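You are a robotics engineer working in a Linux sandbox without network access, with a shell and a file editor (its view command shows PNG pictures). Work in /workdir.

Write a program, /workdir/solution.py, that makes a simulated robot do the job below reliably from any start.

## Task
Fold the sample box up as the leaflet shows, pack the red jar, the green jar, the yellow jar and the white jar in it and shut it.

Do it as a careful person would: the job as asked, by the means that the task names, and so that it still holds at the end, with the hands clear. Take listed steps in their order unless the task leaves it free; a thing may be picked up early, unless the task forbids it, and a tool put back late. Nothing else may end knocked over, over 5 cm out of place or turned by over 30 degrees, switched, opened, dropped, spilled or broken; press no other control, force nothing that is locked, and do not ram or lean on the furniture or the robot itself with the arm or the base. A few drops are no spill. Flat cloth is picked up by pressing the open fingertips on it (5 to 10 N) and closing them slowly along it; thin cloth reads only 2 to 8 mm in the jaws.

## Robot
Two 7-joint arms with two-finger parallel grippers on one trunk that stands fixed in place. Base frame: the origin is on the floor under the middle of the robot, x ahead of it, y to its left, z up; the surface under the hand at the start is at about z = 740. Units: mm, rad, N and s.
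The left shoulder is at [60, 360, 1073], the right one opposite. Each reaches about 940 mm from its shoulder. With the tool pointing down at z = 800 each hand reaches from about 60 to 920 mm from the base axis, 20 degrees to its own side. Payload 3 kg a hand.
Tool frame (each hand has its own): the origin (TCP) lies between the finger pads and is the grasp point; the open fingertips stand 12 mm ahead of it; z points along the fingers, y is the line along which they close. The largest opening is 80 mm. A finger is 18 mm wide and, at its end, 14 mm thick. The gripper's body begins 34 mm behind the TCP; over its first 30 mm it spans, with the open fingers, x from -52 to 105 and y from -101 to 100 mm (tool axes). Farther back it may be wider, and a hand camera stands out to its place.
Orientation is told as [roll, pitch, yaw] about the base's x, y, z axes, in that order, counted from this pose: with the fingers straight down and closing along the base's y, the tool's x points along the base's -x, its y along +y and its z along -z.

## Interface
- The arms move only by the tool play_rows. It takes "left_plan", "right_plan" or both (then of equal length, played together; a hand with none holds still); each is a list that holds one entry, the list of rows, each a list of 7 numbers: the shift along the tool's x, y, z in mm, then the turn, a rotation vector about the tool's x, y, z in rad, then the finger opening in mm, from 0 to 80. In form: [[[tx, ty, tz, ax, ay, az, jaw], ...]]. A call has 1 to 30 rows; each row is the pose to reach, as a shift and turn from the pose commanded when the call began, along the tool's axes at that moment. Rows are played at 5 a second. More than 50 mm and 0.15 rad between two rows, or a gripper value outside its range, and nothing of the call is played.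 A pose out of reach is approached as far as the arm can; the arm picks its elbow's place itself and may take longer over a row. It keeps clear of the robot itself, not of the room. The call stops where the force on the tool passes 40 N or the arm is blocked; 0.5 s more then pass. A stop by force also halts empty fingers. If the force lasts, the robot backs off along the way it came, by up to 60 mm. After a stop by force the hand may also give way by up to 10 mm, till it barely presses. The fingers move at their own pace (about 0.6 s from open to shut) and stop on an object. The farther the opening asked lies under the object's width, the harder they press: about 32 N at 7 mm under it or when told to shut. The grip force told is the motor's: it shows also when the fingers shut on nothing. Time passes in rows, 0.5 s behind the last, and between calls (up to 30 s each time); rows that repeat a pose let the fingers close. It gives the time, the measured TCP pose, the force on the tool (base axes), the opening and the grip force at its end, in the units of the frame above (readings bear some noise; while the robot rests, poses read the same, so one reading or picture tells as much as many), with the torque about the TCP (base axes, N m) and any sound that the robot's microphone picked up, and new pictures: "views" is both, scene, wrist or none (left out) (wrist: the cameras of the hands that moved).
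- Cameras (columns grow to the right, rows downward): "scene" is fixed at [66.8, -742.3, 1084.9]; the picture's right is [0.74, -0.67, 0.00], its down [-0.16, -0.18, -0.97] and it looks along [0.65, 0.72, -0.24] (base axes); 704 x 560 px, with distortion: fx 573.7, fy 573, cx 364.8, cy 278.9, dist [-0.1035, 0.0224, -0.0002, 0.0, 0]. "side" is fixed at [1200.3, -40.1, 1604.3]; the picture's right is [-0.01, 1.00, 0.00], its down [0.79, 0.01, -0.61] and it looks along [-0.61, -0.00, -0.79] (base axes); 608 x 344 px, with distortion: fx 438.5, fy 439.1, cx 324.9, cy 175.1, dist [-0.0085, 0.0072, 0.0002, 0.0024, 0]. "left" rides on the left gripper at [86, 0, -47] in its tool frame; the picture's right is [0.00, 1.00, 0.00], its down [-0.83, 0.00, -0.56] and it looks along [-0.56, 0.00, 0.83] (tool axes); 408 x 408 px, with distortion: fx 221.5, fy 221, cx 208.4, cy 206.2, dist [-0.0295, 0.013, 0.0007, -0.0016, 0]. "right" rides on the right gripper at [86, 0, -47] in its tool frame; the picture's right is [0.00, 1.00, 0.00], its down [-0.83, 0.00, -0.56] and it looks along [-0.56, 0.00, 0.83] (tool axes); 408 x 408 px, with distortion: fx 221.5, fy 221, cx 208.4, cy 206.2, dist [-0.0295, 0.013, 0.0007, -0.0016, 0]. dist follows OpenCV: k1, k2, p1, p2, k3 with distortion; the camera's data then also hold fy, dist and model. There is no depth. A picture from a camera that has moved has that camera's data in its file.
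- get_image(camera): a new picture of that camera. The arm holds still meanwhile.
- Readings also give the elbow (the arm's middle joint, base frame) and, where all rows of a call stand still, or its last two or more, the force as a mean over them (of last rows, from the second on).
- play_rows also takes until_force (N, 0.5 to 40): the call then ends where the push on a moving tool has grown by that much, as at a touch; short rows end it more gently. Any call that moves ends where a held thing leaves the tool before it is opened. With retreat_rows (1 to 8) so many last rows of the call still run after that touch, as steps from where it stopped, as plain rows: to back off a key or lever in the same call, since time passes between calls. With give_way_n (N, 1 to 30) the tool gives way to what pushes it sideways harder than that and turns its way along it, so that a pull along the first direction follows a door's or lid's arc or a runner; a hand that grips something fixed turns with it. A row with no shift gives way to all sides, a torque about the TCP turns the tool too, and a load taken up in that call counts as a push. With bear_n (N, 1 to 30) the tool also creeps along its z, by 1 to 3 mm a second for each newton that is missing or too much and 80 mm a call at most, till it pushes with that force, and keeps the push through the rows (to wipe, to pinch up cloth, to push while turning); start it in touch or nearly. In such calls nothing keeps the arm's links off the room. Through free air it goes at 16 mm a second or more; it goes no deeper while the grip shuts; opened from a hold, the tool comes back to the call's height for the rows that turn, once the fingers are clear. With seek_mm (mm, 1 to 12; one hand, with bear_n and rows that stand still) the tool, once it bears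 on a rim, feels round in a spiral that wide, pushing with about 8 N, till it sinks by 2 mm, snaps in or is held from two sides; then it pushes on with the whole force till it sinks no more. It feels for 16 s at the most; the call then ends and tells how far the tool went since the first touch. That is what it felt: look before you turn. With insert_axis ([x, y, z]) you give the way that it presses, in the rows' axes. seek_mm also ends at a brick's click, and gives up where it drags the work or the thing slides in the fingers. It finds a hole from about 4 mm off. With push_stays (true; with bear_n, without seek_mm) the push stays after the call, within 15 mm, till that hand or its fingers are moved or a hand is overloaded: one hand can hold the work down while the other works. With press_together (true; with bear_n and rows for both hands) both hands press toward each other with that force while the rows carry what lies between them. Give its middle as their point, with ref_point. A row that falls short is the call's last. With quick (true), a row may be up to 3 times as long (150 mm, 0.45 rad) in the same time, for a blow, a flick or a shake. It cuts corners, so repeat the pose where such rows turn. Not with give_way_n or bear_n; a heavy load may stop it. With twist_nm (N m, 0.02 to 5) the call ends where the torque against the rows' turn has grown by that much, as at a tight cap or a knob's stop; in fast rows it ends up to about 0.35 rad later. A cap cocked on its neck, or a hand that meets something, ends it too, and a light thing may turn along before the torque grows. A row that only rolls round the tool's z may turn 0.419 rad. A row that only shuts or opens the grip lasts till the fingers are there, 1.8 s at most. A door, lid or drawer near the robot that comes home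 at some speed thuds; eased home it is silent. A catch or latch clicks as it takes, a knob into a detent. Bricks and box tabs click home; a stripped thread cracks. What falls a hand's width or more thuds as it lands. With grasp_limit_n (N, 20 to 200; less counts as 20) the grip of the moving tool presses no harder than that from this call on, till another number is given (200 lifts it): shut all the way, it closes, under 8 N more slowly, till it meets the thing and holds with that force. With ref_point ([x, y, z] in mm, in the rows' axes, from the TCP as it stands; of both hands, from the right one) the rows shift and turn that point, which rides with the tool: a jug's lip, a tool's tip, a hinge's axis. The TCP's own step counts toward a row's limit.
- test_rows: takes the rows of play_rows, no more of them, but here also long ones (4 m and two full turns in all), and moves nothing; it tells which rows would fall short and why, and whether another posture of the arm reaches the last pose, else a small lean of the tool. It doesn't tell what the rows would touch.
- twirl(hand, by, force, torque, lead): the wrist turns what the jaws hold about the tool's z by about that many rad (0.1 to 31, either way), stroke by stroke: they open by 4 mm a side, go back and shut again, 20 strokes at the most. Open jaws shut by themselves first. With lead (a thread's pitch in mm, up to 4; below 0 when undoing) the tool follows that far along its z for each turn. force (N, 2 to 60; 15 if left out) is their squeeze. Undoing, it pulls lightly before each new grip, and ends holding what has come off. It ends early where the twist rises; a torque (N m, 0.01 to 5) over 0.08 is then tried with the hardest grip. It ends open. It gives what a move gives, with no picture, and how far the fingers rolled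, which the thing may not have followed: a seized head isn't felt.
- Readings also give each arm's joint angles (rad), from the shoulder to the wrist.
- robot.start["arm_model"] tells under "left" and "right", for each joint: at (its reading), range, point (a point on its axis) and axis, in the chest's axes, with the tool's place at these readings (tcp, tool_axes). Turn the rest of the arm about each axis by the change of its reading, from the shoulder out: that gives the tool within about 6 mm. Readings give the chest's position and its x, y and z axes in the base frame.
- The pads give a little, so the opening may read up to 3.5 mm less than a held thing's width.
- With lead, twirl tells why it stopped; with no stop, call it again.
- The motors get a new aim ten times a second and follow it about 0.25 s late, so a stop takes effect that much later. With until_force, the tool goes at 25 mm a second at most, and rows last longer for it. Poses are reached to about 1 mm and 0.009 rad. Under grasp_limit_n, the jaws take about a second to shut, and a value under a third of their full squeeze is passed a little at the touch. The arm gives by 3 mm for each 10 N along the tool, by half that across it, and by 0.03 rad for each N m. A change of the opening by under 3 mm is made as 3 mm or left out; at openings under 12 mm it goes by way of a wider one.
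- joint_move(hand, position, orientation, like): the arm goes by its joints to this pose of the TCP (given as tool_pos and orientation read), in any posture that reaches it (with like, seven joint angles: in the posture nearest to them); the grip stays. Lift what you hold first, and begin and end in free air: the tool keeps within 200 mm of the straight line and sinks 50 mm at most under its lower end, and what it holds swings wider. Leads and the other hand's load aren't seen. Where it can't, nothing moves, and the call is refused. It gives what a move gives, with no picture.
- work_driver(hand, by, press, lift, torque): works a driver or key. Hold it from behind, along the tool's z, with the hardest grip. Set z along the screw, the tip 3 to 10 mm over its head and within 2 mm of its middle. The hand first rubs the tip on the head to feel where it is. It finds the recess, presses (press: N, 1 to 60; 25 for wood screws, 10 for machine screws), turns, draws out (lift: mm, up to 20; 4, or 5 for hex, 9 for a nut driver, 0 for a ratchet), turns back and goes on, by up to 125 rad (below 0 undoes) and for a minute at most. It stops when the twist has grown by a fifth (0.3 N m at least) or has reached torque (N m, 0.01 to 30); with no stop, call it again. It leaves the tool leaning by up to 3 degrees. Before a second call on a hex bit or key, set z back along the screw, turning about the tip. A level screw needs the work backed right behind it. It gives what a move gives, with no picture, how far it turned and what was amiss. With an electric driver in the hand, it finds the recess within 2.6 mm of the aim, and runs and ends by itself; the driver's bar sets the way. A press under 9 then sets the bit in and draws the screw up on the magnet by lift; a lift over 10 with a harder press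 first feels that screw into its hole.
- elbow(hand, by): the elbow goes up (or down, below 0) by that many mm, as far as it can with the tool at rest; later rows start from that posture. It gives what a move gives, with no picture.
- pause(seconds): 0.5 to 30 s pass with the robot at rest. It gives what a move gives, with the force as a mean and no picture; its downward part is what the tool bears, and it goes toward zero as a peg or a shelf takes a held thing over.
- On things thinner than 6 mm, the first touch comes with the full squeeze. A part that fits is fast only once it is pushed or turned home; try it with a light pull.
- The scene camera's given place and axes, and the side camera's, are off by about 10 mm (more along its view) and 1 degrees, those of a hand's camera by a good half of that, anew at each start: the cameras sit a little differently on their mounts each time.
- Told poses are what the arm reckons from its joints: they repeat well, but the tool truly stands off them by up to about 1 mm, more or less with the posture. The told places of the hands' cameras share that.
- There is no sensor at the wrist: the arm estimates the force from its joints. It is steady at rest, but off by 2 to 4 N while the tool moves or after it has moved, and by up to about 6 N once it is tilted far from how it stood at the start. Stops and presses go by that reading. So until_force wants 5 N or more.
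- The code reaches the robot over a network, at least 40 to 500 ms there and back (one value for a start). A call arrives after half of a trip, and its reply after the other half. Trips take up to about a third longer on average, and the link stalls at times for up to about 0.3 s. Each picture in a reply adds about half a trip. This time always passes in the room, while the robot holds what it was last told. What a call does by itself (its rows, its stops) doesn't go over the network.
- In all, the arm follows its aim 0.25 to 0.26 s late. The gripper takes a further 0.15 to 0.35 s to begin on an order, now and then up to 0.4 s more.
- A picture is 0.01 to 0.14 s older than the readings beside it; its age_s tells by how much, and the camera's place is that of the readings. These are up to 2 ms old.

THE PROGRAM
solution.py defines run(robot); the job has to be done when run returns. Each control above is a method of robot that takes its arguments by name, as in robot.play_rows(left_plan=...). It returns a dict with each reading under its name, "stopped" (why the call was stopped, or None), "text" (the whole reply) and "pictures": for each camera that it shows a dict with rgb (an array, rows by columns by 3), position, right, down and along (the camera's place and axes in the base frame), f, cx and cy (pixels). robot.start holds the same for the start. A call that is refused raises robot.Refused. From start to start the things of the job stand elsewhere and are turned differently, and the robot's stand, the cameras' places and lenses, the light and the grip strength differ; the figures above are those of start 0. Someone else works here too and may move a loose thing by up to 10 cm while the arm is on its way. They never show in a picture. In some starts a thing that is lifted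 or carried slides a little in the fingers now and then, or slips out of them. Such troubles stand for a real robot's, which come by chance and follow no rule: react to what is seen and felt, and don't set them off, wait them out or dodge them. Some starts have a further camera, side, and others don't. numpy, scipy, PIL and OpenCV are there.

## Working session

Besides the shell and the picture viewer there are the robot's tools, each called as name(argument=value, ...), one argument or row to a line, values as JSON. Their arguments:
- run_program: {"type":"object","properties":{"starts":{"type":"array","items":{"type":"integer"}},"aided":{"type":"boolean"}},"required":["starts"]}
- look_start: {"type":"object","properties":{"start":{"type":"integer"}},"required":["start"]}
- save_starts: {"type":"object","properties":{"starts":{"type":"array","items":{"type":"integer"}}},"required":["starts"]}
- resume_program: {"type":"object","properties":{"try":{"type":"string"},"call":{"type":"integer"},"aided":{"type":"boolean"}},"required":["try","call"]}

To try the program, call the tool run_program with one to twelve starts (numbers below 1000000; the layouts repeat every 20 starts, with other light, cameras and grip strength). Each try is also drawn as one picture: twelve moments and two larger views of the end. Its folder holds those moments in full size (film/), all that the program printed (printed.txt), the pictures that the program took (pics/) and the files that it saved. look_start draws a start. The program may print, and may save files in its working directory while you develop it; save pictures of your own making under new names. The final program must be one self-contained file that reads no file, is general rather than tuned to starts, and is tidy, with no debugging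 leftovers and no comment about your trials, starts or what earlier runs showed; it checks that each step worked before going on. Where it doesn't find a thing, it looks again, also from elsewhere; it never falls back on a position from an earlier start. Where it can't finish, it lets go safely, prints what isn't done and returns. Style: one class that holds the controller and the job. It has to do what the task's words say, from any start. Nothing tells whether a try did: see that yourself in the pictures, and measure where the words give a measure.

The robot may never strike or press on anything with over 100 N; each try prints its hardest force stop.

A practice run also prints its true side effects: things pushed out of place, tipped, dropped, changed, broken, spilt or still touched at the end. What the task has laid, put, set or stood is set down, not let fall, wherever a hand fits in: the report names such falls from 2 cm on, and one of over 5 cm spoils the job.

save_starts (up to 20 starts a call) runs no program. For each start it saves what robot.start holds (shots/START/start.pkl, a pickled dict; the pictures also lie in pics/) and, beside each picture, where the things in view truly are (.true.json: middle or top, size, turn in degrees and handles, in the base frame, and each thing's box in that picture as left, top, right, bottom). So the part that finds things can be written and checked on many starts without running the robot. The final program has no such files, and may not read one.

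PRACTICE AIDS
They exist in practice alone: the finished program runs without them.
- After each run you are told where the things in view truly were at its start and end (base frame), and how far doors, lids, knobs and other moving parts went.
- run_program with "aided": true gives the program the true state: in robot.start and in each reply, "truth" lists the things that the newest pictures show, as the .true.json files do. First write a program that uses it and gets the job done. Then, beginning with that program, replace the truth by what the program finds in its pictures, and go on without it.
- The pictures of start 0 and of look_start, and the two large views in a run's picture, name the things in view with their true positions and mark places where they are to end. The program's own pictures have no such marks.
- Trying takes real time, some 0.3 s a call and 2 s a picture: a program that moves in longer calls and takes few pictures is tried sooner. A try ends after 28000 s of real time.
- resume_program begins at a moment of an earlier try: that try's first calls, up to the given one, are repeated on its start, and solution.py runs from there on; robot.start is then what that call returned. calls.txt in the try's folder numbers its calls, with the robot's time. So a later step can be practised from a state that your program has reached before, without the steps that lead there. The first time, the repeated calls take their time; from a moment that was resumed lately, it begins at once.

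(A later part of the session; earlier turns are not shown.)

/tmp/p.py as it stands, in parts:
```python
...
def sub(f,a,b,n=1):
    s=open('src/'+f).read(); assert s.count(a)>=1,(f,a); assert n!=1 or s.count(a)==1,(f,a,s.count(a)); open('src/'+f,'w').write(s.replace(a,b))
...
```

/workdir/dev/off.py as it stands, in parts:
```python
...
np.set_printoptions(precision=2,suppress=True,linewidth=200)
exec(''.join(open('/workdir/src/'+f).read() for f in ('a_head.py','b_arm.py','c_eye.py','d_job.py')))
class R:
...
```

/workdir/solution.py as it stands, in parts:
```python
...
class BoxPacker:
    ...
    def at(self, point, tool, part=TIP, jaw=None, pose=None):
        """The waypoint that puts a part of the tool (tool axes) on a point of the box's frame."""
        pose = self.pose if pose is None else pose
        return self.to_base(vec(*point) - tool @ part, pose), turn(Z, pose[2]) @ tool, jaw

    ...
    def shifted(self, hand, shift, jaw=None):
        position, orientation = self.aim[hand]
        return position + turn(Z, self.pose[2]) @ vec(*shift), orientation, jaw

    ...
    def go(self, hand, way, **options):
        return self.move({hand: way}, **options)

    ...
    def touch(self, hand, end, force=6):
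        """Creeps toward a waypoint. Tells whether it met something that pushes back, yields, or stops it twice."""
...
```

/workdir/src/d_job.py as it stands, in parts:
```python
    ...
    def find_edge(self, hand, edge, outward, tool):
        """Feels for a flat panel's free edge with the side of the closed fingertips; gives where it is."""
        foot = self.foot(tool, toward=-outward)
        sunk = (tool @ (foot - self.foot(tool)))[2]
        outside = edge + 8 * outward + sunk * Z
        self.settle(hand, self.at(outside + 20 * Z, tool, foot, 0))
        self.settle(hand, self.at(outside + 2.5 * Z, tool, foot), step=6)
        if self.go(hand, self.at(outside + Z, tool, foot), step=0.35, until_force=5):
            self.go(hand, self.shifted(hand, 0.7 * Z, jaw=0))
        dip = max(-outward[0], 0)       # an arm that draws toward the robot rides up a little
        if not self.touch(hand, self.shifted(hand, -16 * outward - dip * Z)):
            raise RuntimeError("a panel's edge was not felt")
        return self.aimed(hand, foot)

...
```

```bash
cd /workdir && cat src/c_eye.py
```

```text
    # ------------------------------------------------------------------ pictures

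    def photos(self, hands=HANDS):
        return [self.develop(hand, self.note(self.robot.get_image(camera=hand))['pictures'][hand]) for hand in hands]

    def develop(self, hand, picture):
        """Prepares a hand camera's picture: how much warmer than the blue table each pixel is."""
        rgb = cv2.GaussianBlur(picture['rgb'].astype(np.float32), (0, 0), 0.7)
        light = rgb.sum(axis=2) + 15
        warmth = (rgb[..., 0] - rgb[..., 2]) / light
        level = self.table_warmth.get(hand, np.percentile(warmth, 15))
        alike = warmth[np.abs(warmth - level) < 0.03]
        if alike.size > 10000:
            level = np.median(alike)
        self.table_warmth.setdefault(hand, level)
        tint = warmth - level
        greenish = (rgb[..., 1] - (rgb[..., 0] + rgb[..., 2]) / 2) / light
        lit = light > 110
        table, card = lit & (tint < 0.04) & (greenish < 0.04), lit & (tint > 0.13) & (np.abs(greenish) < 0.045)
        bright = light / (np.median(light[table | card]) if (table | card).any() else np.inf)
        amber = (tint > 0.25) & (greenish > 0.02) & (greenish < 0.35 * tint - 0.052)      # the jars' glass
        return {'hand': hand, 'origin': vec(*picture['position']),
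                'axes': np.column_stack([picture[k] for k in ('right', 'down', 'along')]),
                'focal': vec(picture['f'], picture.get('fy', picture['f'])),
                'centre': vec(picture['cx'], picture['cy']), 'dist': picture.get('dist', [0] * 5),
                'tint': tint, 'light': light, 'table': table, 'card': card, 'amber': amber,
                'red': (greenish < -0.045) & (tint > 0.13),
                'green': (greenish > 0.04) & (tint < 0.12),
                'yellow': (greenish > 0.033) & (tint > 0.2) & (bright > 0.75) & ~amber,
                'white': (np.abs(greenish) < 0.025) & (np.abs(tint - 0.085) < 0.04) & (bright > 1.08)}

    def project(self, view, points, mount=None):
        """Pixels of points in the base frame, and whether they lie ahead of the camera."""
        mount = self.mount[view['hand']] if mount is None else mount
        q = ((points - view['origin']) @ view['axes'] - mount[:3]) @ Rotation.from_rotvec(np.radians(mount[3:])).as_matrix()
        depth = np.maximum(q[..., 2], 20)
        x, y = q[..., 0] / depth, q[..., 1] / depth
        k1, k2, p1, p2, k3 = view['dist']
        r = np.minimum(x * x + y * y, 2.2)
        g = 1 + k1 * r + k2 * r ** 2 + k3 * r ** 3
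        bent = np.stack([x * g + 2 * p1 * x * y + p2 * (r + 2 * x * x), y * g + p1 * (r + 2 * y * y) + 2 * p2 * x * y], -1)
        return bent * view['focal'] + view['centre'], q[..., 2] > 20

    @staticmethod
    def sample(image, pixels):
        pixels = pixels.astype(np.float32)
        return cv2.remap(image.astype(np.float32), pixels[..., 0], pixels[..., 1], cv2.INTER_LINEAR)

    def from_above(self, view, image, height, cells=None):
        """An image of the view, laid out on the table's map as if all it shows lay at this height."""
        cells = self.cells if cells is None else cells
        pixels, ahead = self.project(view, np.dstack([cells, np.full(cells.shape[:2], TABLE + height)]))
        return self.sample(image, pixels) * ahead

    # ------------------------------------------------------------------ the box's shape

    @staticmethod
    def rims():
        """Points along each panel's outline, on both of its faces."""
        rims = {}
        for name, (_, _, _, outline) in PANELS.items():
            corners = np.array(outline, float)
            points, ways = [], []
            for a, b in zip(corners, np.roll(corners, -1, axis=0)):
                length = np.linalg.norm(b - a)
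                for f in np.linspace(0, 1, int(length / 6) + 2)[:-1]:
                    points.append(a + f * (b - a))
                    ways.append((b - a) / length * (f > 0))
            flat = np.array([points, np.add(points, ways)])
            rims[name] = np.stack([np.dstack([flat, np.full(flat.shape[:2], z)]) for z in (1.2, CARD)])
        return rims

    def shape(self, pose, angles):
        """The rim points in the base frame: panel -> array [face, point or its neighbour, number, xyz]."""
        frames = {'base': (turn(Z, pose[2]), vec(pose[0], pose[1], TABLE))}
        for name, (parent, crease, outward, _) in PANELS.items():
            if parent:
                rotation, shift = frames[parent]
                angle = angles['inner' if name == 'top' else name]      # the wall's narrow top takes half of the roll
                fold, pivot = turn(np.cross(outward, Z), angle), vec(*crease, CARD / 2)
                frames[name] = (rotation @ fold, shift + rotation @ (pivot - fold @ pivot))
        return {name: self.rim[name] @ rotation.T + shift for name, (rotation, shift) in frames.items()}

    @staticmethod
    def paint(size, polygons):
        mask = np.zeros(size, np.uint8)
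        for points in polygons:
            if len(points) > 2:
                cv2.fillConvexPoly(mask, cv2.convexHull(np.round(points * 16).astype(np.int32)), 1, shift=4)
        return mask

    def silhouette(self, view, shape, scale=1):
        seen = (self.project(view, points[:, 0].reshape(-1, 3)) for points in shape.values())
        return self.paint(tuple(scale * n for n in view['tint'].shape), [scale * pixels[ahead] for pixels, ahead in seen])

    def mismatch(self, views, pose, angles):
        """Pixels of bare table under the box's silhouette, less the pixels of card under it."""
        shape = self.shape(pose, angles)
        masks = [self.silhouette(view, shape) > 0 for view in views]
        return sum(int(v['table'][m].sum()) - int(v['card'][m].sum()) for v, m in zip(views, masks))

    def edges(self, view, shape, reach):
        """Pairs the silhouette's points with the card's edge against the table, up to `reach` pixels away.

        Gives (face, number) of each paired rim point, its outward direction in the picture, how far along
        that direction the edge lies, and the number of points that could have been paired.
        """
        mask = self.silhouette(view, shape, 2)
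        pixels, ahead = self.project(view, np.concatenate(list(shape.values()), axis=2))
        way = pixels[1, 1] - pixels[1, 0]
        length = np.linalg.norm(way, axis=1)
        number = np.tile(np.flatnonzero((length > 0.1) & ahead.all(axis=(0, 1))), 2)
        normal = way[number, ::-1] * (1, -1) / length[number, None] * np.repeat([1, -1], len(number) // 2)[:, None]
        face = ((pixels[1, 0, number] - pixels[0, 0, number]) * normal).sum(axis=1) > 0
        start = pixels[face.astype(int), 0, number]

        def across(image, offsets, scale=1):
            return self.sample(image, scale * (start[:, None] + normal[:, None] * np.asarray(offsets)[:, None]))
        cover = across(mask, [-3, -1, 1, 2.5, 4], 2)
        outer = (cover[:, :2].min(axis=1) > 0.5) & (cover[:, 2:].max(axis=1) < 0.5)
        offsets = np.arange(-reach - 2.5, reach + 3, 0.5)
        warm, card, table = (across(image, offsets) for image in (view['tint'] * view['light'], view['card'], view['table']))
        open_to_view = outer & ((card + table)[:, [0, -1]].min(axis=1) > 0.5)
        excess = warm[:, 5:-5] - (warm[:, 1:-9] + warm[:, 9:-1]) / 2
        crossing = (excess[:, :-1] > 0) & (excess[:, 1:] <= 0) & (card[:, 1:-10] > 0.5) & (table[:, 10:-1] > 0.5)
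        place = offsets[5:-6] + 0.5 * excess[:, :-1] / np.maximum(excess[:, :-1] - excess[:, 1:], 1e-6)
        place = np.where(crossing, place, np.inf)
        place = place[np.arange(len(place)), np.abs(place).argmin(axis=1)]
        good = outer & np.isfinite(place)
        found = ((start * normal).sum(axis=1) + place)[good]
        return (face[good].astype(int), number[good]), normal[good], found, int((open_to_view | good).sum())

    def fit(self, views, creases=(), calibrate=False, reaches=(6, 3, 3), within=1.5):
        """Fits the box's pose, the creases' angles and, if asked, the cameras' mounts to the card's edges.

        Gives the share of the visible silhouette that then lies on an edge.
        """
        def unpack(p):
            mounts = dict(zip(HANDS, p[-12:].reshape(2, 6))) if calibrate else self.mount
            return p[:3], {**self.angles, **dict(zip(creases, p[3:]))}, mounts

        def misses(p, pairs):
            pose, angles, mounts = unpack(p)
            points = np.concatenate(list(self.shape(pose, angles).values()), axis=2)[:, 0]
            return np.concatenate([(self.project(view, points[which], mounts[view['hand']])[0] * normal).sum(axis=1) - found
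                                   for view, (which, normal, found, _) in zip(views, pairs)])
        p = np.concatenate([self.pose, [self.angles[c] for c in creases]] + [self.mount[h] for h in HANDS if calibrate])
        prior, spread = p.copy(), np.array([30, 30, 10] + [4] * len(creases) + [8, 8, 8, 1, 1, 1] * 2 * calibrate)
        leeway = np.array([np.inf] * 3 + [7] * len(creases) + [np.inf] * 12 * calibrate)
        for reach in reaches:
            shape = self.shape(self.pose, self.angles)
            pairs = [self.edges(view, shape, reach) for view in views]
            p = least_squares(lambda q: np.concatenate([misses(q, pairs), 0.3 * (q - prior) / spread]), p,
                              bounds=(prior - leeway, prior + leeway), x_scale=spread,
                              loss='cauchy', f_scale=reach / 5, max_nfev=15).x
            self.pose, self.angles, self.mount = unpack(p)
        return (np.abs(misses(p, pairs)) < within).sum() / max(sum(pair[3] for pair in pairs), 60)

    def search(self, views):
        """Finds the box anywhere on the table by sliding and turning its shadow, as a camera casts it, over the map."""
        maps = [(self.from_above(v, v['card'], CARD) - self.from_above(v, v['table'], CARD)).astype(np.float32) for v in views]
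        best = (-np.inf, None)
        for yaw in range(0, 360, 3):
            shape, score = self.shape(vec(*self.pose[:2], yaw), self.angles), 0
            for view, image in zip(views, maps):
                eye, shadows = view['origin'], []
                for points in shape.values():
                    rays = points[:, 0].reshape(-1, 3) - eye
                    spots = eye + rays * (TABLE - eye[2]) / np.minimum(rays[:, 2:], -50)
                    shadows.append((spots[:, 1::-1] - self.pose[1::-1]) / self.CELL + 100)
                shadow = self.paint((201, 201), shadows)
                kernel = 2.0 * shadow - cv2.dilate(shadow, np.ones((7, 7), np.uint8))
                score = score + cv2.filter2D(image, -1, kernel.astype(np.float32), borderType=cv2.BORDER_CONSTANT)
            cell = np.unravel_index(score.argmax(), score.shape)
            best = max(best, (score[cell], (*self.cells[cell], yaw)))
        self.pose = vec(*best[1])

    def read_creases(self, views, creases, expected):
        """Takes the angles of these creases that explain the views best; in doubt, those expected."""
        expected = tuple(expected[crease] for crease in creases)
        guesses = itertools.product(np.arange(0, 111, 5 * len(creases)), repeat=len(creases))
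        best = min(itertools.chain([expected], guesses), key=lambda guess: (
            self.mismatch(views, self.pose, {**self.angles, **dict(zip(creases, guess))})
            + 4 * np.abs(np.subtract(guess, expected)).sum()))
        self.angles = {**self.angles, **dict(zip(creases, best))}

    def read_ear(self, name, view):
        """A folded ear has only card behind it: takes the angle at which its cut edges lie on the most contrast."""
        contrast = cv2.GaussianBlur(np.minimum(np.hypot(*np.gradient(np.log(view['light']))), 0.05), (0, 0), 1)
        cut = np.abs(self.rim[name][0, 0, :, 1]) > 85

        def score(angle):
            points = self.shape(self.pose, {**self.angles, name: angle})[name][:, 0, cut]
            return self.sample(contrast, self.project(view, points)[0]).mean()
        self.angles[name] = max(range(33, 121, 3), key=score)

    def check_unmoved(self, *hands):
        shape = self.shape(self.pose, self.angles)
        for view in self.photos(hands):
            under = cv2.erode(self.silhouette(view, shape), np.ones((11, 11), np.uint8)) > 0
            if view['table'][under].sum() > 0.03 * under.sum() + 300:
                raise RuntimeError('the box has been moved')

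    # ------------------------------------------------------------------ the table and the jars

    @staticmethod
    def stand_out(image, grain):
        """For each cell of a map: by how much a disc of a jar's size there exceeds the ring around it."""
        radius = np.linalg.norm(np.mgrid[-24:25:grain, -24:25:grain], axis=0)
        disc, ring = radius < JAR_RADIUS - 0.5, (radius > JAR_RADIUS + 0.5) & (radius < 24.5)
        return cv2.filter2D(image.astype(np.float32), -1, disc / disc.sum() - ring / ring.sum())

    def patches(self, view, mask):
        """Places where the mask shows something of a jar's size, with table or card around it."""
        close = np.linalg.norm(self.cells - view['origin'][:2], axis=2) < 1.5 * (view['origin'][2] - TABLE)
        rough = self.stand_out(self.from_above(view, mask, JAR_HEIGHT), self.CELL) * close
        ground = self.from_above(view, view['table'] | view['card'], JAR_HEIGHT)
        for _ in range(6):
            if rough.max() < 0.25:
                return
            middle = self.cells[np.unravel_index(rough.argmax(), rough.shape)]
            distance = np.linalg.norm(self.cells - middle, axis=2)
            rough[distance < 16] = 0
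            if ground[(distance > 26) & (distance < 45)].mean() > 0.35:
                yield middle

    def find_jar(self, name, view):
        """How well the most lid-like patch of the jar's colour stands out, and its place."""
        radius = np.linalg.norm(AROUND, axis=2)
        best = (0, None)
        for middle in self.patches(view, view[name]):
            shade = self.from_above(view, view[name] * view['light'], JAR_HEIGHT, middle + AROUND)
            alike = np.exp(-((shade / max(np.percentile(shade[radius < 17], 65), 1) - 1) / 0.22) ** 2)
            fine = self.stand_out(alike, 1) * (radius < 20)
            if fine.max() > best[0]:
                best = (fine.max(), middle + AROUND[fine >= fine.max() - 0.01].mean(axis=0))
        return best

    def jar_outline(self, eye, place, axis):
        """Where around a place the eye sees a jar's cap and label, and where its amber foot, if it lies along `axis`."""
        side = X if axis[2] else np.cross(Z, axis)
        ring = JAR_RADIUS * np.array([turn(axis, a) @ side for a in range(0, 360, 20)])
        centre = vec(*place, TABLE + (JAR_HEIGHT / 2 if axis[2] else JAR_RADIUS))
        parts = []
        for start, end in ((-7, 15), (-15, -7)):
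            rays = np.vstack([centre + ring + along * axis for along in (start, end)]) - eye
            spots = (eye + rays * (TABLE + JAR_HEIGHT - eye[2]) / rays[:, 2:])[:, :2] - place - AROUND[0, 0]
            parts.append(self.paint(AROUND.shape[:2], [spots[:, ::-1]]) > 0)
        top, foot = parts
        return (top, foot & ~top) if (eye - centre) @ axis > -7 else (top & ~foot, foot)

    def read_jar(self, name, view):
        """Finds a jar however it lies: how well it fits, its place, and the way from its foot to its cap."""
        def total(image, zone):
            return cv2.filter2D(image, -1, zone.astype(np.float32), borderType=cv2.BORDER_CONSTANT)
        best = (0, None, None)
        for middle in self.patches(view, view[name] | view['amber']):
            if any(np.linalg.norm(middle - place) < 30 for other, place in self.jars.items() if other != name):
                continue
            colour, amber = (self.from_above(view, view[key], JAR_HEIGHT, middle + AROUND).astype(np.float32)
                             for key in (name, 'amber'))
            for axis in [Z, -Z] + [turn(Z, a) @ X for a in range(0, 360, 6)]:
                top, foot = self.jar_outline(view['origin'], middle, axis)
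                whole = top | foot
                border = (cv2.dilate(whole.astype(np.uint8), np.ones((9, 9), np.uint8)) > 0) & ~whole
                match = (total(colour, top) + total(amber, foot)) / whole.sum() - total(colour + amber, border) / border.sum()
                if match.max() > best[0]:
                    best = (match.max(), middle + AROUND[match >= match.max() - 0.005].mean(axis=0), axis)
        return best

    def map_table(self, views):
        """Notes where these views show bare table and where they show jars."""
        for view in views:
            close = np.linalg.norm(self.cells - view['origin'][:2], axis=2) < 2 * (view['origin'][2] - TABLE)
            self.bare |= close & (self.from_above(view, view['table'], 0) > 0.6)
        edge, _ = self.free_table()
        for name in JARS:
            match, place = max((self.find_jar(name, view) for view in views), key=lambda found: found[0])
            clear = match > (0.7 if name == 'white' else 0.55)      # the floor and the leaflet are white, too
            if clear and place[0] > edge and np.linalg.norm(place - self.jars.get(name, place)) < 130:
                self.jars[name] = place
                self.covered |= np.linalg.norm(self.cells - place, axis=2) < 45

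    def sight(self, name, view):
        """Takes from a view where a jar is and whether it has fallen over; tells whether the view shows it."""
        self.map_table([view])
        (match, place), axis = self.find_jar(name, view), Z
        if match < 0.78:
            match, place, axis = self.read_jar(name, view)
        self.jars.pop(name, None)
        if match > 0.5:
            self.jars[name], self.axis[name] = place, axis
        return name in self.jars

    def free_table(self):
        """The table's front edge, and for each y of the map how far out the table is free."""
        shape = self.shape(self.pose, dict.fromkeys(PANELS, 0.0))
        outlines = [(points[0, 0, :, 1::-1] - self.cells[0, 0, ::-1]) / self.CELL for points in shape.values()]
        self.covered |= self.paint(self.bare.shape, outlines) > 0
        bare = cv2.morphologyEx(self.bare.astype(np.uint8), cv2.MORPH_OPEN, np.ones((3, 3), np.uint8))
        _, patches, sizes, _ = cv2.connectedComponentsWithStats(bare)
        top = np.isin(patches, 1 + np.flatnonzero(sizes[1:, cv2.CC_STAT_HEIGHT] * self.CELL > 200))
        xs, ys = self.cells[:, 0, 0], self.cells[0, :, 1]
        edge = np.percentile(xs[top.argmax(axis=0)][(np.abs(ys) < 450) & top.any(axis=0)], 35)
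        known = cv2.morphologyEx(bare | self.covered, cv2.MORPH_CLOSE, np.ones((9, 9), np.uint8))
        blocked = (known == 0) & (xs[:, None] > edge + 220)
        blocked[-1] = True
        return edge, xs[blocked.argmax(axis=0)]

    # ------------------------------------------------------------------ looking

    def look_down(self, places, height=420):
        """Pictures straight down from over these places (hand -> x, y)."""
        tool = turn(Y, 34) @ NEUTRAL
        self.rise(200)
        self.move({hand: (vec(*place, TABLE + height) - tool @ CAMERA, tool, 80) for hand, place in places.items()}, rest=1)
        return self.photos(places)

    def perch(self, height, swivel=0):
        """Takes the hands over the box's two ends, from where their cameras face each other, and takes pictures."""
        self.rise(height)
        for hand, y, tool in (('left', -150, FRONT), ('right', 245, BACK)):
            if self.aim[hand][1][2, 2] > -0.6 or abs(self.reading[hand + '_joint angles'][2]) > 1.3:
                self.rise(280)
                with contextlib.suppress(self.robot.Refused):
                    self.take_posture(hand, self.at((0, y, 280), tool))
        square = np.clip(180 - self.pose[2], -45, 45) if swivel else 0
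        ways = {'left': self.at((0.7 * swivel, -130, height), turn(Z, square + swivel) @ FRONT, jaw=80),
                'right': self.at((0.7 * swivel, 245, height), turn(Z, square - swivel) @ BACK, jaw=80)}
        self.move(ways, rest=1)
        for hand in HANDS:
            if abs(self.reading[hand + '_joint angles'][2]) > 0.45:
                self.note(self.robot.elbow(hand=hand, by=250))
        return self.photos()

    def find_box(self):
        """Looks for the box from high above, from one place after another till its outline fits."""
        last_seen = self.pose
        for x, y in ((540, -200), (470, -330), (620, -100)):
            views = self.look_down({'left': (x + 20, y + 460), 'right': (x, y)})
            for _ in range(2):
                self.search(views)
            if self.fit(views, reaches=(12, 7, 4), within=5) > 0.5:
                return views
            self.pose = last_seen
        raise RuntimeError('the box is not to be seen')

    def survey(self):
        """Finds the flat blank, uses it to calibrate the hand cameras, and maps the table."""
        views = self.find_box()
        for swivel in (150, 80, 0):
            views += self.perch(140, swivel)
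        if self.fit(views, calibrate=True, reaches=(16, 10, 6, 3, 3)) < 0.75:
            self.mount = {hand: np.zeros(6) for hand in HANDS}
            raise RuntimeError('the pictures of the blank do not agree')
        self.map_table(views)
        self.views = views[-2:]
        self.fit(self.views)

    def look(self, *groups, height=140):
        """Measures the box's pose and the angles in each group of creases anew."""
        for lost in (False, True, True):
            if lost:
                self.map_table(self.find_box())
            self.views = self.perch(height)
            pose, expected = self.pose, dict(self.angles)
            for reaches in ((14, 6), (6, 3)):
                for group in groups:
                    self.read_creases(self.views, group, expected)
                self.fit(self.views, reaches=reaches)
            if self.fit(self.views, [crease for group in groups for crease in group]) > 0.6:
                self.map_table(self.views)
                return
            self.pose, self.angles = pose, expected
        raise RuntimeError('the box does not look as it should')
```

```bash
cd /workdir && python3 - <<'E'
import sys; sys.path.insert(0,'/tmp')
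from p import *
sub('d_job.py',"""        if self.go(hand, self.at(outside + Z, tool, foot), step=0.35, until_force=5):
            self.go(hand, self.shifted(hand, 0.7 * Z, jaw=0))
        dip = max(-outward[0], 0)       # an arm that draws toward the robot rides up a little
        if not self.touch(hand, self.shifted(hand, -16 * outward - dip * Z)):
""","""        sag, ride = 0.4 * (outward[0] > 0), 1.0 * (outward[0] < 0)      # an arm sags reaching out and rides up drawing in
        if self.go(hand, self.at(outside + (1 + sag) * Z, tool, foot), step=0.35, until_force=5):
            self.go(hand, self.shifted(hand, 0.7 * Z, jaw=0))
        if not self.touch(hand, self.shifted(hand, -16 * outward - ride * Z)):
""")
E
dev/mk final && awk 'length>128' solution.py; wc -l solution.py; grep -n "sag" solution.py; python3 -c "import ast;ast.parse(open('solution.py').read())"; grep -n -E "open\(|print\(|pickle|import " solution.py; cp -r src /tmp/src_077
```

```text
1392 solution.py
803:        sag, ride = 0.4 * (outward[0] > 0), 1.0 * (outward[0] < 0)      # an arm sags reaching out and rides up drawing in
804:        if self.go(hand, self.at(outside + (1 + sag) * Z, tool, foot), step=0.35, until_force=5):
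6:import contextlib
7:import itertools
8:import re
9:from functools import partial
11:import cv2
12:import numpy as np
13:from scipy.optimize import least_squares
14:from scipy.spatial.transform import Rotation
329:                print('while letting go:', trouble)
1367:            print(f'{what}: {trouble}')
1386:                print('Not done:', '; '.join(what for what, *_ in steps[number:]))
1388:        print('The box is folded, packed and shut.')
```

run_program(
  starts=[69,70,71,72,73,74],
)

```text
start 69: the program ran to its end; ended at 1022 s after 518 calls; force stops 0; side effects: none; picture: runs/077_start69/film.png
truly, at the start (base frame, mm): sample box middle [494.0, -159.0, 741.0], turned 163.0 degrees; red jar middle [475.0, 135.0, 755.0], turned 86.0 degrees; sample box inside top [494.0, -161.0, 743.0], turned 163.0 degrees; green jar middle [584.0, 96.0, 755.0], turned -24.0 degrees; yellow jar middle [411.0, 55.0, 755.0], turned 104.0 degrees; white jar middle [690.0, 82.0, 755.0], turned -142.0 degrees; sample box left side middle [602.0, -193.0, 741.0], turned to -0.0 degrees (shut 90.0, open 0.0); sample box left back ear middle [572.0, -291.0, 741.0], turned to 0.0 degrees (shut 90.0, open 0.0); box leaflet middle [811.0, -271.0, 873.0], turned -95.0 degrees; sample box back wall middle [463.0, -258.0, 741.0], turned to -0.0 degrees (shut 90.0, open 0.0); sample box left front ear middle [633.0, -95.0, 741.0], turned to -0.0 degrees (shut 90.0, open 0.0); sample box left lid wing middle [531.0, -385.0, 741.0], turned to 0.0 degrees (shut 90.0, open 0.0); sample box front wall middle [525.0, -61.0, 741.0], turned to -0.0 degrees (shut 90.0, open 0.0); sample box lid middle [434.0, -351.0, 741.0], turned to -0.0 degrees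 (shut 90.0, open 0.0); sample box wall top middle [534.0, -32.0, 741.0], turned to -0.0 degrees (shut 90.0, open 0.0); sample box inner wall middle [542.0, -4.0, 741.0], turned to -0.0 degrees (shut 90.0, open 0.0)
truly, at the end (base frame, mm): sample box middle [522.0, -113.0, 741.0], turned 180.0 degrees; red jar middle [555.0, -141.0, 758.0], turned 76.0 degrees; sample box inside top [522.0, -115.0, 743.0], turned 180.0 degrees; green jar middle [491.0, -139.0, 758.0], turned -34.0 degrees; yellow jar middle [554.0, -92.0, 758.0], turned 94.0 degrees; white jar middle [491.0, -92.0, 758.0], turned -151.0 degrees; sample box wall top middle [522.0, -40.0, 795.0], turned to 90.5 degrees (shut 90.0, open 0.0); sample box lid flap middle [522.0, -48.0, 775.0], turned to 88.2 degrees (shut 90.0, open 0.0); sample box front wall middle [522.0, -37.0, 768.0], turned to 89.5 degrees (shut 90.0, open 0.0); sample box inner wall middle [522.0, -44.0, 768.0], turned to 88.7 degrees (shut 90.0, open 0.0); sample box lid middle [522.0, -121.0, 796.0], turned to 91.4 degrees (shut 90.0, open 0.0); sample box right front ear middle [464.0, -40.0, 768.0], turned to 89.6 degrees (shut 90.0, open 0.0); sample box left front ear middle [579.0, -40.0, 768.0], turned to 89.6 degrees (shut 90.0, open 0.0); sample box right lid wing middle [441.0, -117.0, 776.0], turned to 93.1 degrees (shut 90.0, open 0.0); sample box left lid wing middle [603.0, -117.0, 776.0], turned to 91.6 degrees (shut 90.0, open 0.0); sample box right side middle [435.0, -113.0, 768.0], turned to 89.2 degrees (shut 90.0, open 0.0)
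truly, parts that move: sample box left side turns from 90 (shut) to 0 (open) degrees: -0 at the start, -0 to 134.3 on the way, 89.2 at the end; sample box left back ear turns from 90 (shut) to 0 (open) degrees: 0 at the start, 0 to 146.1 on the way, 89.4 at the end; sample box back wall turns from 90 (shut) to 0 (open) degrees: -0 at the start, -0.7 to 90.5 on the way, 87.5 at the end; sample box left front ear turns from 90 (shut) to 0 (open) degrees: -0 at the start, -0 to 147.1 on the way, 89.6 at the end; sample box left lid wing turns from 90 (shut) to 0 (open) degrees: 0 at the start, 0 to 154.9 on the way, 91.6 at the end; sample box front wall turns from 90 (shut) to 0 (open) degrees: -0 at the start, -0.6 to 91.1 on the way, 89.5 at the end; sample box lid turns from 90 (shut) to 0 (open) degrees: -0 at the start, -0.2 to 91.4 on the way, 91.4 at the end; sample box wall top turns from 90 (shut) to 0 (open) degrees: -0 at the start, -0.4 to 95.7 on the way, 90.5 at the end
The box is folded, packed and shut.

start 70: the program ran to its end; ended at 961 s after 471 calls; force stops 0; side effects: none; picture: runs/077_start70/film.png
truly, at the start (base frame, mm): sample box middle [579.0, -130.0, 741.0], turned -167.0 degrees; red jar middle [633.0, 221.0, 755.0], turned -81.0 degrees; sample box inside top [579.0, -132.0, 743.0], turned -167.0 degrees; green jar middle [644.0, 159.0, 755.0], turned -97.0 degrees; yellow jar middle [662.0, 300.0, 755.0], turned -96.0 degrees; white jar middle [518.0, 234.0, 755.0], turned -180.0 degrees; sample box left back ear middle [711.0, -206.0, 741.0], turned to 0.0 degrees (shut 90.0, open 0.0); sample box back wall middle [601.0, -231.0, 741.0], turned to -0.0 degrees (shut 90.0, open 0.0); sample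 box left lid wing middle [723.0, -308.0, 741.0], turned to 0.0 degrees (shut 90.0, open 0.0); sample box lid middle [622.0, -327.0, 741.0], turned to 0.0 degrees (shut 90.0, open 0.0); sample box left side middle [689.0, -106.0, 741.0], turned to -0.0 degrees (shut 90.0, open 0.0); sample box right back ear middle [491.0, -255.0, 741.0], turned to 0.0 degrees (shut 90.0, open 0.0); sample box right lid wing middle [523.0, -352.0, 741.0], turned to 0.0 degrees (shut 90.0, open 0.0); sample box lid flap middle [643.0, -418.0, 741.0], turned to 0.0 degrees (shut 90.0, open 0.0); sample box right side middle [468.0, -155.0, 741.0], turned to -0.0 degrees (shut 90.0, open 0.0); sample box left front ear middle [667.0, -6.0, 741.0], turned to -0.0 degrees (shut 90.0, open 0.0)
truly, at the end (base frame, mm): sample box middle [564.0, -78.0, 741.0], turned -180.0 degrees; red jar middle [596.0, -105.0, 758.0], turned -91.0 degrees; sample box inside top [564.0, -80.0, 743.0], turned -180.0 degrees; green jar middle [532.0, -105.0, 758.0], turned -106.0 degrees; yellow jar middle [596.0, -55.0, 758.0], turned -105.0 degrees; white jar middle [532.0, -56.0, 758.0], turned 171.0 degrees; sample box wall top middle [563.0, -5.0, 795.0], turned to 90.0 degrees (shut 90.0, open 0.0); sample box lid flap middle [563.0, -13.0, 776.0], turned to 88.6 degrees (shut 90.0, open 0.0); sample box front wall middle [563.0, -1.0, 768.0], turned to 89.5 degrees (shut 90.0, open 0.0); sample box inner wall middle [563.0, -9.0, 768.0], turned to 89.2 degrees (shut 90.0, open 0.0); sample box lid middle [564.0, -86.0, 796.0], turned to 90.9 degrees (shut 90.0, open 0.0); sample box left front ear middle [621.0, -5.0, 768.0], turned to 89.6 degrees (shut 90.0, open 0.0); sample box right front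 ear middle [506.0, -5.0, 768.0], turned to 89.6 degrees (shut 90.0, open 0.0); sample box left lid wing middle [644.0, -81.0, 776.0], turned to 93.6 degrees (shut 90.0, open 0.0); sample box right lid wing middle [481.0, -82.0, 776.0], turned to 88.9 degrees (shut 90.0, open 0.0); sample box left side middle [650.0, -78.0, 768.0], turned to 89.2 degrees (shut 90.0, open 0.0)
truly, parts that move: sample box left back ear turns from 90 (shut) to 0 (open) degrees: 0 at the start, 0 to 146.2 on the way, 89.4 at the end; sample box back wall turns from 90 (shut) to 0 (open) degrees: -0 at the start, -2.1 to 90.5 on the way, 87.5 at the end; sample box left lid wing turns from 90 (shut) to 0 (open) degrees: 0 at the start, 0 to 158.7 on the way, 93.6 at the end; sample box lid turns from 90 (shut) to 0 (open) degrees: 0 at the start, -0.2 to 90.9 on the way, 90.9 at the end; sample box left side turns from 90 (shut) to 0 (open) degrees: -0 at the start, -0 to 134 on the way, 89.2 at the end; sample box right back ear turns from 90 (shut) to 0 (open) degrees: 0 at the start, -0.4 to 149.8 on the way, 89.4 at the end; sample box right lid wing turns from 90 (shut) to 0 (open) degrees: 0 at the start, 0 to 150.6 on the way, 88.9 at the end; sample box lid flap turns from 90 (shut) to 0 (open) degrees: 0 at the start, 0 to 124.5 on the way, 88.6 at the end
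The box is folded, packed and shut.

start 71: the program ran to its end; ended at 986 s after 472 calls; force stops 1, the hardest at 40 N; side effects: none; picture: runs/077_start71/film.png
truly, at the start (base frame, mm): sample box middle [631.0, -44.0, 741.0], turned 153.0 degrees; red jar middle [652.0, 232.0, 755.0], turned 1.0 degrees; sample box inside top [631.0, -45.0, 743.0], turned 153.0 degrees; green jar middle [766.0, 241.0, 755.0], turned -53.0 degrees; yellow jar middle [740.0, 176.0, 755.0], turned 172.0 degrees; white jar middle [565.0, 219.0, 755.0], turned -131.0 degrees; sample box right back ear middle [484.0, -84.0, 741.0], turned to 0.0 degrees (shut 90.0, open 0.0); sample box right lid wing middle [448.0, -180.0, 741.0], turned to 0.0 degrees (shut 90.0, open 0.0); sample box right side middle [531.0, 8.0, 741.0], turned to -0.0 degrees (shut 90.0, open 0.0); sample box right front ear middle [577.0, 99.0, 741.0], turned to -0.0 degrees (shut 90.0, open 0.0); sample box back wall middle [585.0, -136.0, 741.0], turned to -0.0 degrees (shut 90.0, open 0.0); sample box lid middle [540.0, -223.0, 741.0], turned to 0.0 degrees (shut 90.0, open 0.0); sample box inner wall middle [705.0, 101.0, 741.0], turned to -0.0 degrees (shut 90.0, open 0.0); sample box lid flap middle [498.0, -306.0, 741.0], turned to 0.0 degrees (shut 90.0, open 0.0); sample box wall top middle [692.0, 75.0, 741.0], turned to -0.0 degrees (shut 90.0, open 0.0); sample box front wall middle [678.0, 48.0, 741.0], turned to -0.0 degrees (shut 90.0, open 0.0)
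truly, at the end (base frame, mm): sample box middle [565.0, -76.0, 741.0], turned -179.0 degrees; red jar middle [600.0, -101.0, 758.0], turned -8.0 degrees; sample box inside top [565.0, -77.0, 743.0], turned -179.0 degrees; green jar middle [536.0, -102.0, 758.0], turned -61.0 degrees; yellow jar middle [598.0, -53.0, 758.0], turned 164.0 degrees; white jar middle [534.0, -53.0, 758.0], turned -140.0 degrees; sample box wall top middle [564.0, -2.0, 795.0], turned to 88.4 degrees (shut 90.0, open 0.0); sample box lid flap middle [564.0, -10.0, 773.0], turned to 88.6 degrees (shut 90.0, open 0.0); sample box front wall middle [564.0, 1.0, 768.0], turned to 89.5 degrees (shut 90.0, open 0.0); sample box inner wall middle [564.0, -6.0, 769.0], turned to 90.8 degrees (shut 90.0, open 0.0); sample box left front ear middle [621.0, -1.0, 768.0], turned to 89.6 degrees (shut 90.0, open 0.0); sample box lid middle [565.0, -82.0, 795.0], turned to 91.3 degrees (shut 90.0, open 0.0); sample box right front ear middle [506.0, -3.0, 768.0], turned to 89.6 degrees (shut 90.0, open 0.0); sample box left lid wing middle [647.0, -77.0, 775.0], turned to 91.8 degrees (shut 90.0, open 0.0); sample box right lid wing middle [484.0, -80.0, 775.0], turned to 91.7 degrees (shut 90.0, open 0.0); sample box left side middle [652.0, -74.0, 768.0], turned to 89.2 degrees (shut 90.0, open 0.0)
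truly, parts that move: sample box right back ear turns from 90 (shut) to 0 (open) degrees: 0 at the start, 0 to 149.3 on the way, 89.5 at the end; sample box right lid wing turns from 90 (shut) to 0 (open) degrees: 0 at the start, 0 to 155.7 on the way, 91.7 at the end; sample box right side turns from 90 (shut) to 0 (open) degrees: -0 at the start, -0 to 132.8 on the way, 89.1 at the end; sample box right front ear turns from 90 (shut) to 0 (open) degrees: -0 at the start, -0 to 146.1 on the way, 89.6 at the end; sample box back wall turns from 90 (shut) to 0 (open) degrees: -0 at the start, -0.7 to 90.5 on the way, 88.4 at the end; sample box lid turns from 90 (shut) to 0 (open) degrees: 0 at the start, -0.3 to 91.3 on the way, 91.3 at the end; sample box inner wall turns from 90 (shut) to 0 (open) degrees: -0 at the start, -1 to 108.8 on the way, 90.8 at the end; sample box lid flap turns from 90 (shut) to 0 (open) degrees: 0 at the start, 0 to 122.8 on the way, 88.6 at the end
stand the near side up: a hand ran into something
The box is folded, packed and shut.

start 72: the program ran to its end; ended at 1042 s after 512 calls; force stops 0; side effects: none; picture: runs/077_start72/film.png
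truly, at the start (base frame, mm): sample box middle [456.0, -41.0, 741.0], turned -153.0 degrees; red jar middle [440.0, 215.0, 755.0], turned 89.0 degrees; sample box inside top [457.0, -42.0, 743.0], turned -153.0 degrees; green jar middle [477.0, 291.0, 755.0], turned -154.0 degrees; yellow jar middle [627.0, 244.0, 755.0], turned 164.0 degrees; white jar middle [506.0, 169.0, 755.0], turned -151.0 degrees; sample box right side middle [355.0, -93.0, 741.0], turned to -0.0 degrees (shut 90.0, open 0.0); sample box front wall middle [408.0, 51.0, 741.0], turned to -0.0 degrees (shut 90.0, open 0.0); sample box right front ear middle [308.0, -2.0, 741.0], turned to -0.0 degrees (shut 90.0, open 0.0); sample box back wall middle [503.0, -132.0, 741.0], turned to -0.0 degrees (shut 90.0, open 0.0); sample box right back ear middle [403.0, -184.0, 741.0], turned to 0.0 degrees (shut 90.0, open 0.0); sample box wall top middle [395.0, 78.0, 741.0], turned to -0.0 degrees (shut 90.0, open 0.0); sample box inner wall middle [381.0, 104.0, 741.0], turned to -0.0 degrees (shut 90.0, open 0.0); sample box left side middle [556.0, 11.0, 741.0], turned to -0.0 degrees (shut 90.0, open 0.0); sample box left front ear middle [509.0, 102.0, 741.0], turned to -0.0 degrees (shut 90.0, open 0.0); sample box left back ear middle [603.0, -80.0, 741.0], turned to 0.0 degrees (shut 90.0, open 0.0)
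truly, at the end (base frame, mm): sample box middle [515.0, -104.0, 741.0], turned -180.0 degrees; red jar middle [546.0, -131.0, 758.0], turned 79.0 degrees; sample box inside top [515.0, -106.0, 743.0], turned -180.0 degrees; green jar middle [482.0, -130.0, 758.0], turned -165.0 degrees; yellow jar middle [546.0, -81.0, 758.0], turned 155.0 degrees; white jar middle [483.0, -80.0, 758.0], turned -160.0 degrees; sample box wall top middle [514.0, -30.0, 794.0], turned to 90.6 degrees (shut 90.0, open 0.0); sample box lid flap middle [514.0, -39.0, 771.0], turned to 87.0 degrees (shut 90.0, open 0.0); sample box front wall middle [514.0, -27.0, 768.0], turned to 89.5 degrees (shut 90.0, open 0.0); sample box inner wall middle [514.0, -34.0, 768.0], turned to 88.6 degrees (shut 90.0, open 0.0); sample box right front ear middle [457.0, -30.0, 768.0], turned to 89.6 degrees (shut 90.0, open 0.0); sample box left front ear middle [572.0, -30.0, 768.0], turned to 89.6 degrees (shut 90.0, open 0.0); sample box lid middle [515.0, -111.0, 794.0], turned to 92.8 degrees (shut 90.0, open 0.0); sample box right lid wing middle [433.0, -108.0, 774.0], turned to 92.3 degrees (shut 90.0, open 0.0); sample box left lid wing middle [595.0, -108.0, 774.0], turned to 93.0 degrees (shut 90.0, open 0.0); sample box right side middle [428.0, -104.0, 768.0], turned to 89.4 degrees (shut 90.0, open 0.0)
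truly, parts that move: sample box right side turns from 90 (shut) to 0 (open) degrees: -0 at the start, -0 to 131 on the way, 89.4 at the end; sample box front wall turns from 90 (shut) to 0 (open) degrees: -0 at the start, -0.3 to 91 on the way, 89.5 at the end; sample box right front ear turns from 90 (shut) to 0 (open) degrees: -0 at the start, -0 to 146 on the way, 89.6 at the end; sample box back wall turns from 90 (shut) to 0 (open) degrees: -0 at the start, -0.3 to 90.5 on the way, 87.7 at the end; sample box right back ear turns from 90 (shut) to 0 (open) degrees: 0 at the start, 0 to 148.5 on the way, 89.5 at the end; sample box wall top turns from 90 (shut) to 0 (open) degrees: -0 at the start, -0.4 to 97 on the way, 90.6 at the end; sample box inner wall turns from 90 (shut) to 0 (open) degrees: -0 at the start, -1 to 105.9 on the way, 88.6 at the end; sample box left side turns from 90 (shut) to 0 (open) degrees: -0 at the start, -0 to 134.5 on the way, 89.2 at the end
The box is folded, packed and shut.

start 73: the program ran to its end; ended at 1081 s after 498 calls; force stops 0; side effects: none; picture: runs/077_start73/film.png
truly, at the start (base frame, mm): sample box middle [635.0, -113.0, 741.0], turned 151.0 degrees; red jar middle [763.0, 224.0, 755.0], turned 170.0 degrees; sample box inside top [634.0, -114.0, 743.0], turned 151.0 degrees; green jar middle [744.0, 118.0, 755.0], turned -105.0 degrees; yellow jar middle [580.0, 111.0, 755.0], turned 119.0 degrees; white jar middle [574.0, 303.0, 755.0], turned 40.0 degrees; sample box left back ear middle [684.0, -258.0, 741.0], turned to 0.0 degrees (shut 90.0, open 0.0); sample box back wall middle [585.0, -203.0, 741.0], turned to -0.0 degrees (shut 90.0, open 0.0); sample box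 left lid wing middle [624.0, -341.0, 741.0], turned to 0.0 degrees (shut 90.0, open 0.0); sample box lid middle [537.0, -288.0, 741.0], turned to 0.0 degrees (shut 90.0, open 0.0); sample box left side middle [734.0, -168.0, 741.0], turned to -0.0 degrees (shut 90.0, open 0.0); sample box right back ear middle [486.0, -147.0, 741.0], turned to 0.0 degrees (shut 90.0, open 0.0); sample box lid flap middle [491.0, -370.0, 741.0], turned to 0.0 degrees (shut 90.0, open 0.0); sample box right lid wing middle [446.0, -241.0, 741.0], turned to 0.0 degrees (shut 90.0, open 0.0); sample box right side middle [537.0, -57.0, 741.0], turned to -0.0 degrees (shut 90.0, open 0.0); sample box left front ear middle [784.0, -79.0, 741.0], turned to -0.0 degrees (shut 90.0, open 0.0)
truly, at the end (base frame, mm): sample box middle [568.0, -73.0, 741.0], turned -179.0 degrees; red jar middle [601.0, -99.0, 758.0], turned 161.0 degrees; sample box inside top [568.0, -74.0, 743.0], turned -179.0 degrees; green jar middle [537.0, -99.0, 758.0], turned -114.0 degrees; yellow jar middle [600.0, -50.0, 758.0], turned 109.0 degrees; white jar middle [536.0, -50.0, 758.0], turned 32.0 degrees; sample box wall top middle [567.0, 1.0, 795.0], turned to 89.1 degrees (shut 90.0, open 0.0); sample box lid flap middle [567.0, -7.0, 775.0], turned to 88.0 degrees (shut 90.0, open 0.0); sample box front wall middle [567.0, 4.0, 768.0], turned to 89.5 degrees (shut 90.0, open 0.0); sample box inner wall middle [567.0, -3.0, 768.0], turned to 90.1 degrees (shut 90.0, open 0.0); sample box lid middle [568.0, -80.0, 796.0], turned to 91.6 degrees (shut 90.0, open 0.0); sample box left front ear middle [625.0, 1.0, 768.0], turned to 89.6 degrees (shut 90.0, open 0.0); sample box right front ear middle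 [510.0, 0.0, 768.0], turned to 89.6 degrees (shut 90.0, open 0.0); sample box left lid wing middle [649.0, -75.0, 775.0], turned to 92.2 degrees (shut 90.0, open 0.0); sample box right lid wing middle [487.0, -77.0, 775.0], turned to 91.7 degrees (shut 90.0, open 0.0); sample box left side middle [655.0, -72.0, 768.0], turned to 89.2 degrees (shut 90.0, open 0.0)
truly, parts that move: sample box left back ear turns from 90 (shut) to 0 (open) degrees: 0 at the start, 0 to 145.6 on the way, 89.4 at the end; sample box back wall turns from 90 (shut) to 0 (open) degrees: -0 at the start, -1.8 to 90.5 on the way, 87.6 at the end; sample box left lid wing turns from 90 (shut) to 0 (open) degrees: 0 at the start, 0 to 156.4 on the way, 92.2 at the end; sample box lid turns from 90 (shut) to 0 (open) degrees: 0 at the start, -0.2 to 91.6 on the way, 91.6 at the end; sample box left side turns from 90 (shut) to 0 (open) degrees: -0 at the start, -0 to 134 on the way, 89.2 at the end; sample box right back ear turns from 90 (shut) to 0 (open) degrees: 0 at the start, -0.2 to 148.3 on the way, 89.5 at the end; sample box lid flap turns from 90 (shut) to 0 (open) degrees: 0 at the start, 0 to 124.4 on the way, 88 at the end; sample box right lid wing turns from 90 (shut) to 0 (open) degrees: 0 at the start, 0 to 155.5 on the way, 91.7 at the end
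The box is folded, packed and shut.

start 74: the program ran to its end; ended at 920 s after 467 calls; force stops 0; side effects: none; picture: runs/077_start74/film.png
truly, at the start (base frame, mm): sample box middle [560.0, -85.0, 741.0], turned -149.0 degrees; red jar middle [680.0, 245.0, 755.0], turned 152.0 degrees; sample box inside top [560.0, -86.0, 743.0], turned -149.0 degrees; green jar middle [580.0, 147.0, 755.0], turned 163.0 degrees; yellow jar middle [476.0, 247.0, 755.0], turned -89.0 degrees; white jar middle [558.0, 260.0, 755.0], turned -69.0 degrees; sample box front wall middle [506.0, 3.0, 741.0], turned to -0.0 degrees (shut 90.0, open 0.0); sample box right front ear middle [410.0, -56.0, 741.0], turned to -0.0 degrees (shut 90.0, open 0.0); sample box wall top middle [490.0, 29.0, 741.0], turned to -0.0 degrees (shut 90.0, open 0.0); sample box right side middle [463.0, -144.0, 741.0], turned to -0.0 degrees (shut 90.0, open 0.0); sample box inner wall middle [475.0, 54.0, 741.0], turned to -0.0 degrees (shut 90.0, open 0.0); sample box left front ear middle [603.0, 61.0, 741.0], turned to -0.0 degrees (shut 90.0, open 0.0); sample box left side middle [656.0, -26.0, 741.0], turned to -0.0 degrees (shut 90.0, open 0.0); sample box back wall middle [613.0, -173.0, 741.0], turned to -0.0 degrees (shut 90.0, open 0.0); sample box right back ear middle [516.0, -231.0, 741.0], turned to 0.0 degrees (shut 90.0, open 0.0); sample box left back ear middle [709.0, -114.0, 741.0], turned to 0.0 degrees (shut 90.0, open 0.0)
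truly, at the end (base frame, mm): sample box middle [526.0, -122.0, 741.0], turned 180.0 degrees; red jar middle [555.0, -149.0, 758.0], turned 144.0 degrees; sample box inside top [526.0, -123.0, 743.0], turned 180.0 degrees; green jar middle [491.0, -148.0, 758.0], turned 153.0 degrees; yellow jar middle [555.0, -99.0, 758.0], turned -90.0 degrees; white jar middle [491.0, -100.0, 758.0], turned -79.0 degrees; sample box wall top middle [526.0, -48.0, 795.0], turned to 89.5 degrees (shut 90.0, open 0.0); sample box lid flap middle [526.0, -56.0, 774.0], turned to 87.7 degrees (shut 90.0, open 0.0); sample box front wall middle [526.0, -45.0, 768.0], turned to 89.5 degrees (shut 90.0, open 0.0); sample box inner wall middle [526.0, -52.0, 768.0], turned to 89.7 degrees (shut 90.0, open 0.0); sample box right front ear middle [468.0, -48.0, 768.0], turned to 89.6 degrees (shut 90.0, open 0.0); sample box lid middle [526.0, -129.0, 795.0], turned to 91.9 degrees (shut 90.0, open 0.0); sample box left front ear middle [583.0, -48.0, 768.0], turned to 89.6 degrees (shut 90.0, open 0.0); sample box right lid wing middle [443.0, -125.0, 775.0], turned to 88.7 degrees (shut 90.0, open 0.0); sample box left lid wing middle [607.0, -125.0, 775.0], turned to 91.5 degrees (shut 90.0, open 0.0); sample box right side middle [439.0, -122.0, 768.0], turned to 89.2 degrees (shut 90.0, open 0.0)
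truly, parts that move: sample box front wall turns from 90 (shut) to 0 (open) degrees: -0 at the start, -0.2 to 91 on the way, 89.5 at the end; sample box right front ear turns from 90 (shut) to 0 (open) degrees: -0 at the start, -0 to 149.5 on the way, 89.6 at the end; sample box wall top turns from 90 (shut) to 0 (open) degrees: -0 at the start, -0.4 to 97.1 on the way, 89.5 at the end; sample box right side turns from 90 (shut) to 0 (open) degrees: -0 at the start, -0 to 131.8 on the way, 89.2 at the end; sample box inner wall turns from 90 (shut) to 0 (open) degrees: -0 at the start, -0.9 to 108.6 on the way, 89.7 at the end; sample box left front ear turns from 90 (shut) to 0 (open) degrees: -0 at the start, -0.1 to 146.1 on the way, 89.6 at the end; sample box left side turns from 90 (shut) to 0 (open) degrees: -0 at the start, -0 to 134.4 on the way, 89.2 at the end; sample box back wall turns from 90 (shut) to 0 (open) degrees: -0 at the start, -0.5 to 90.5 on the way, 87.6 at the end
fold the near wing: a panel's edge was not felt
The box is folded, packed and shut.
```

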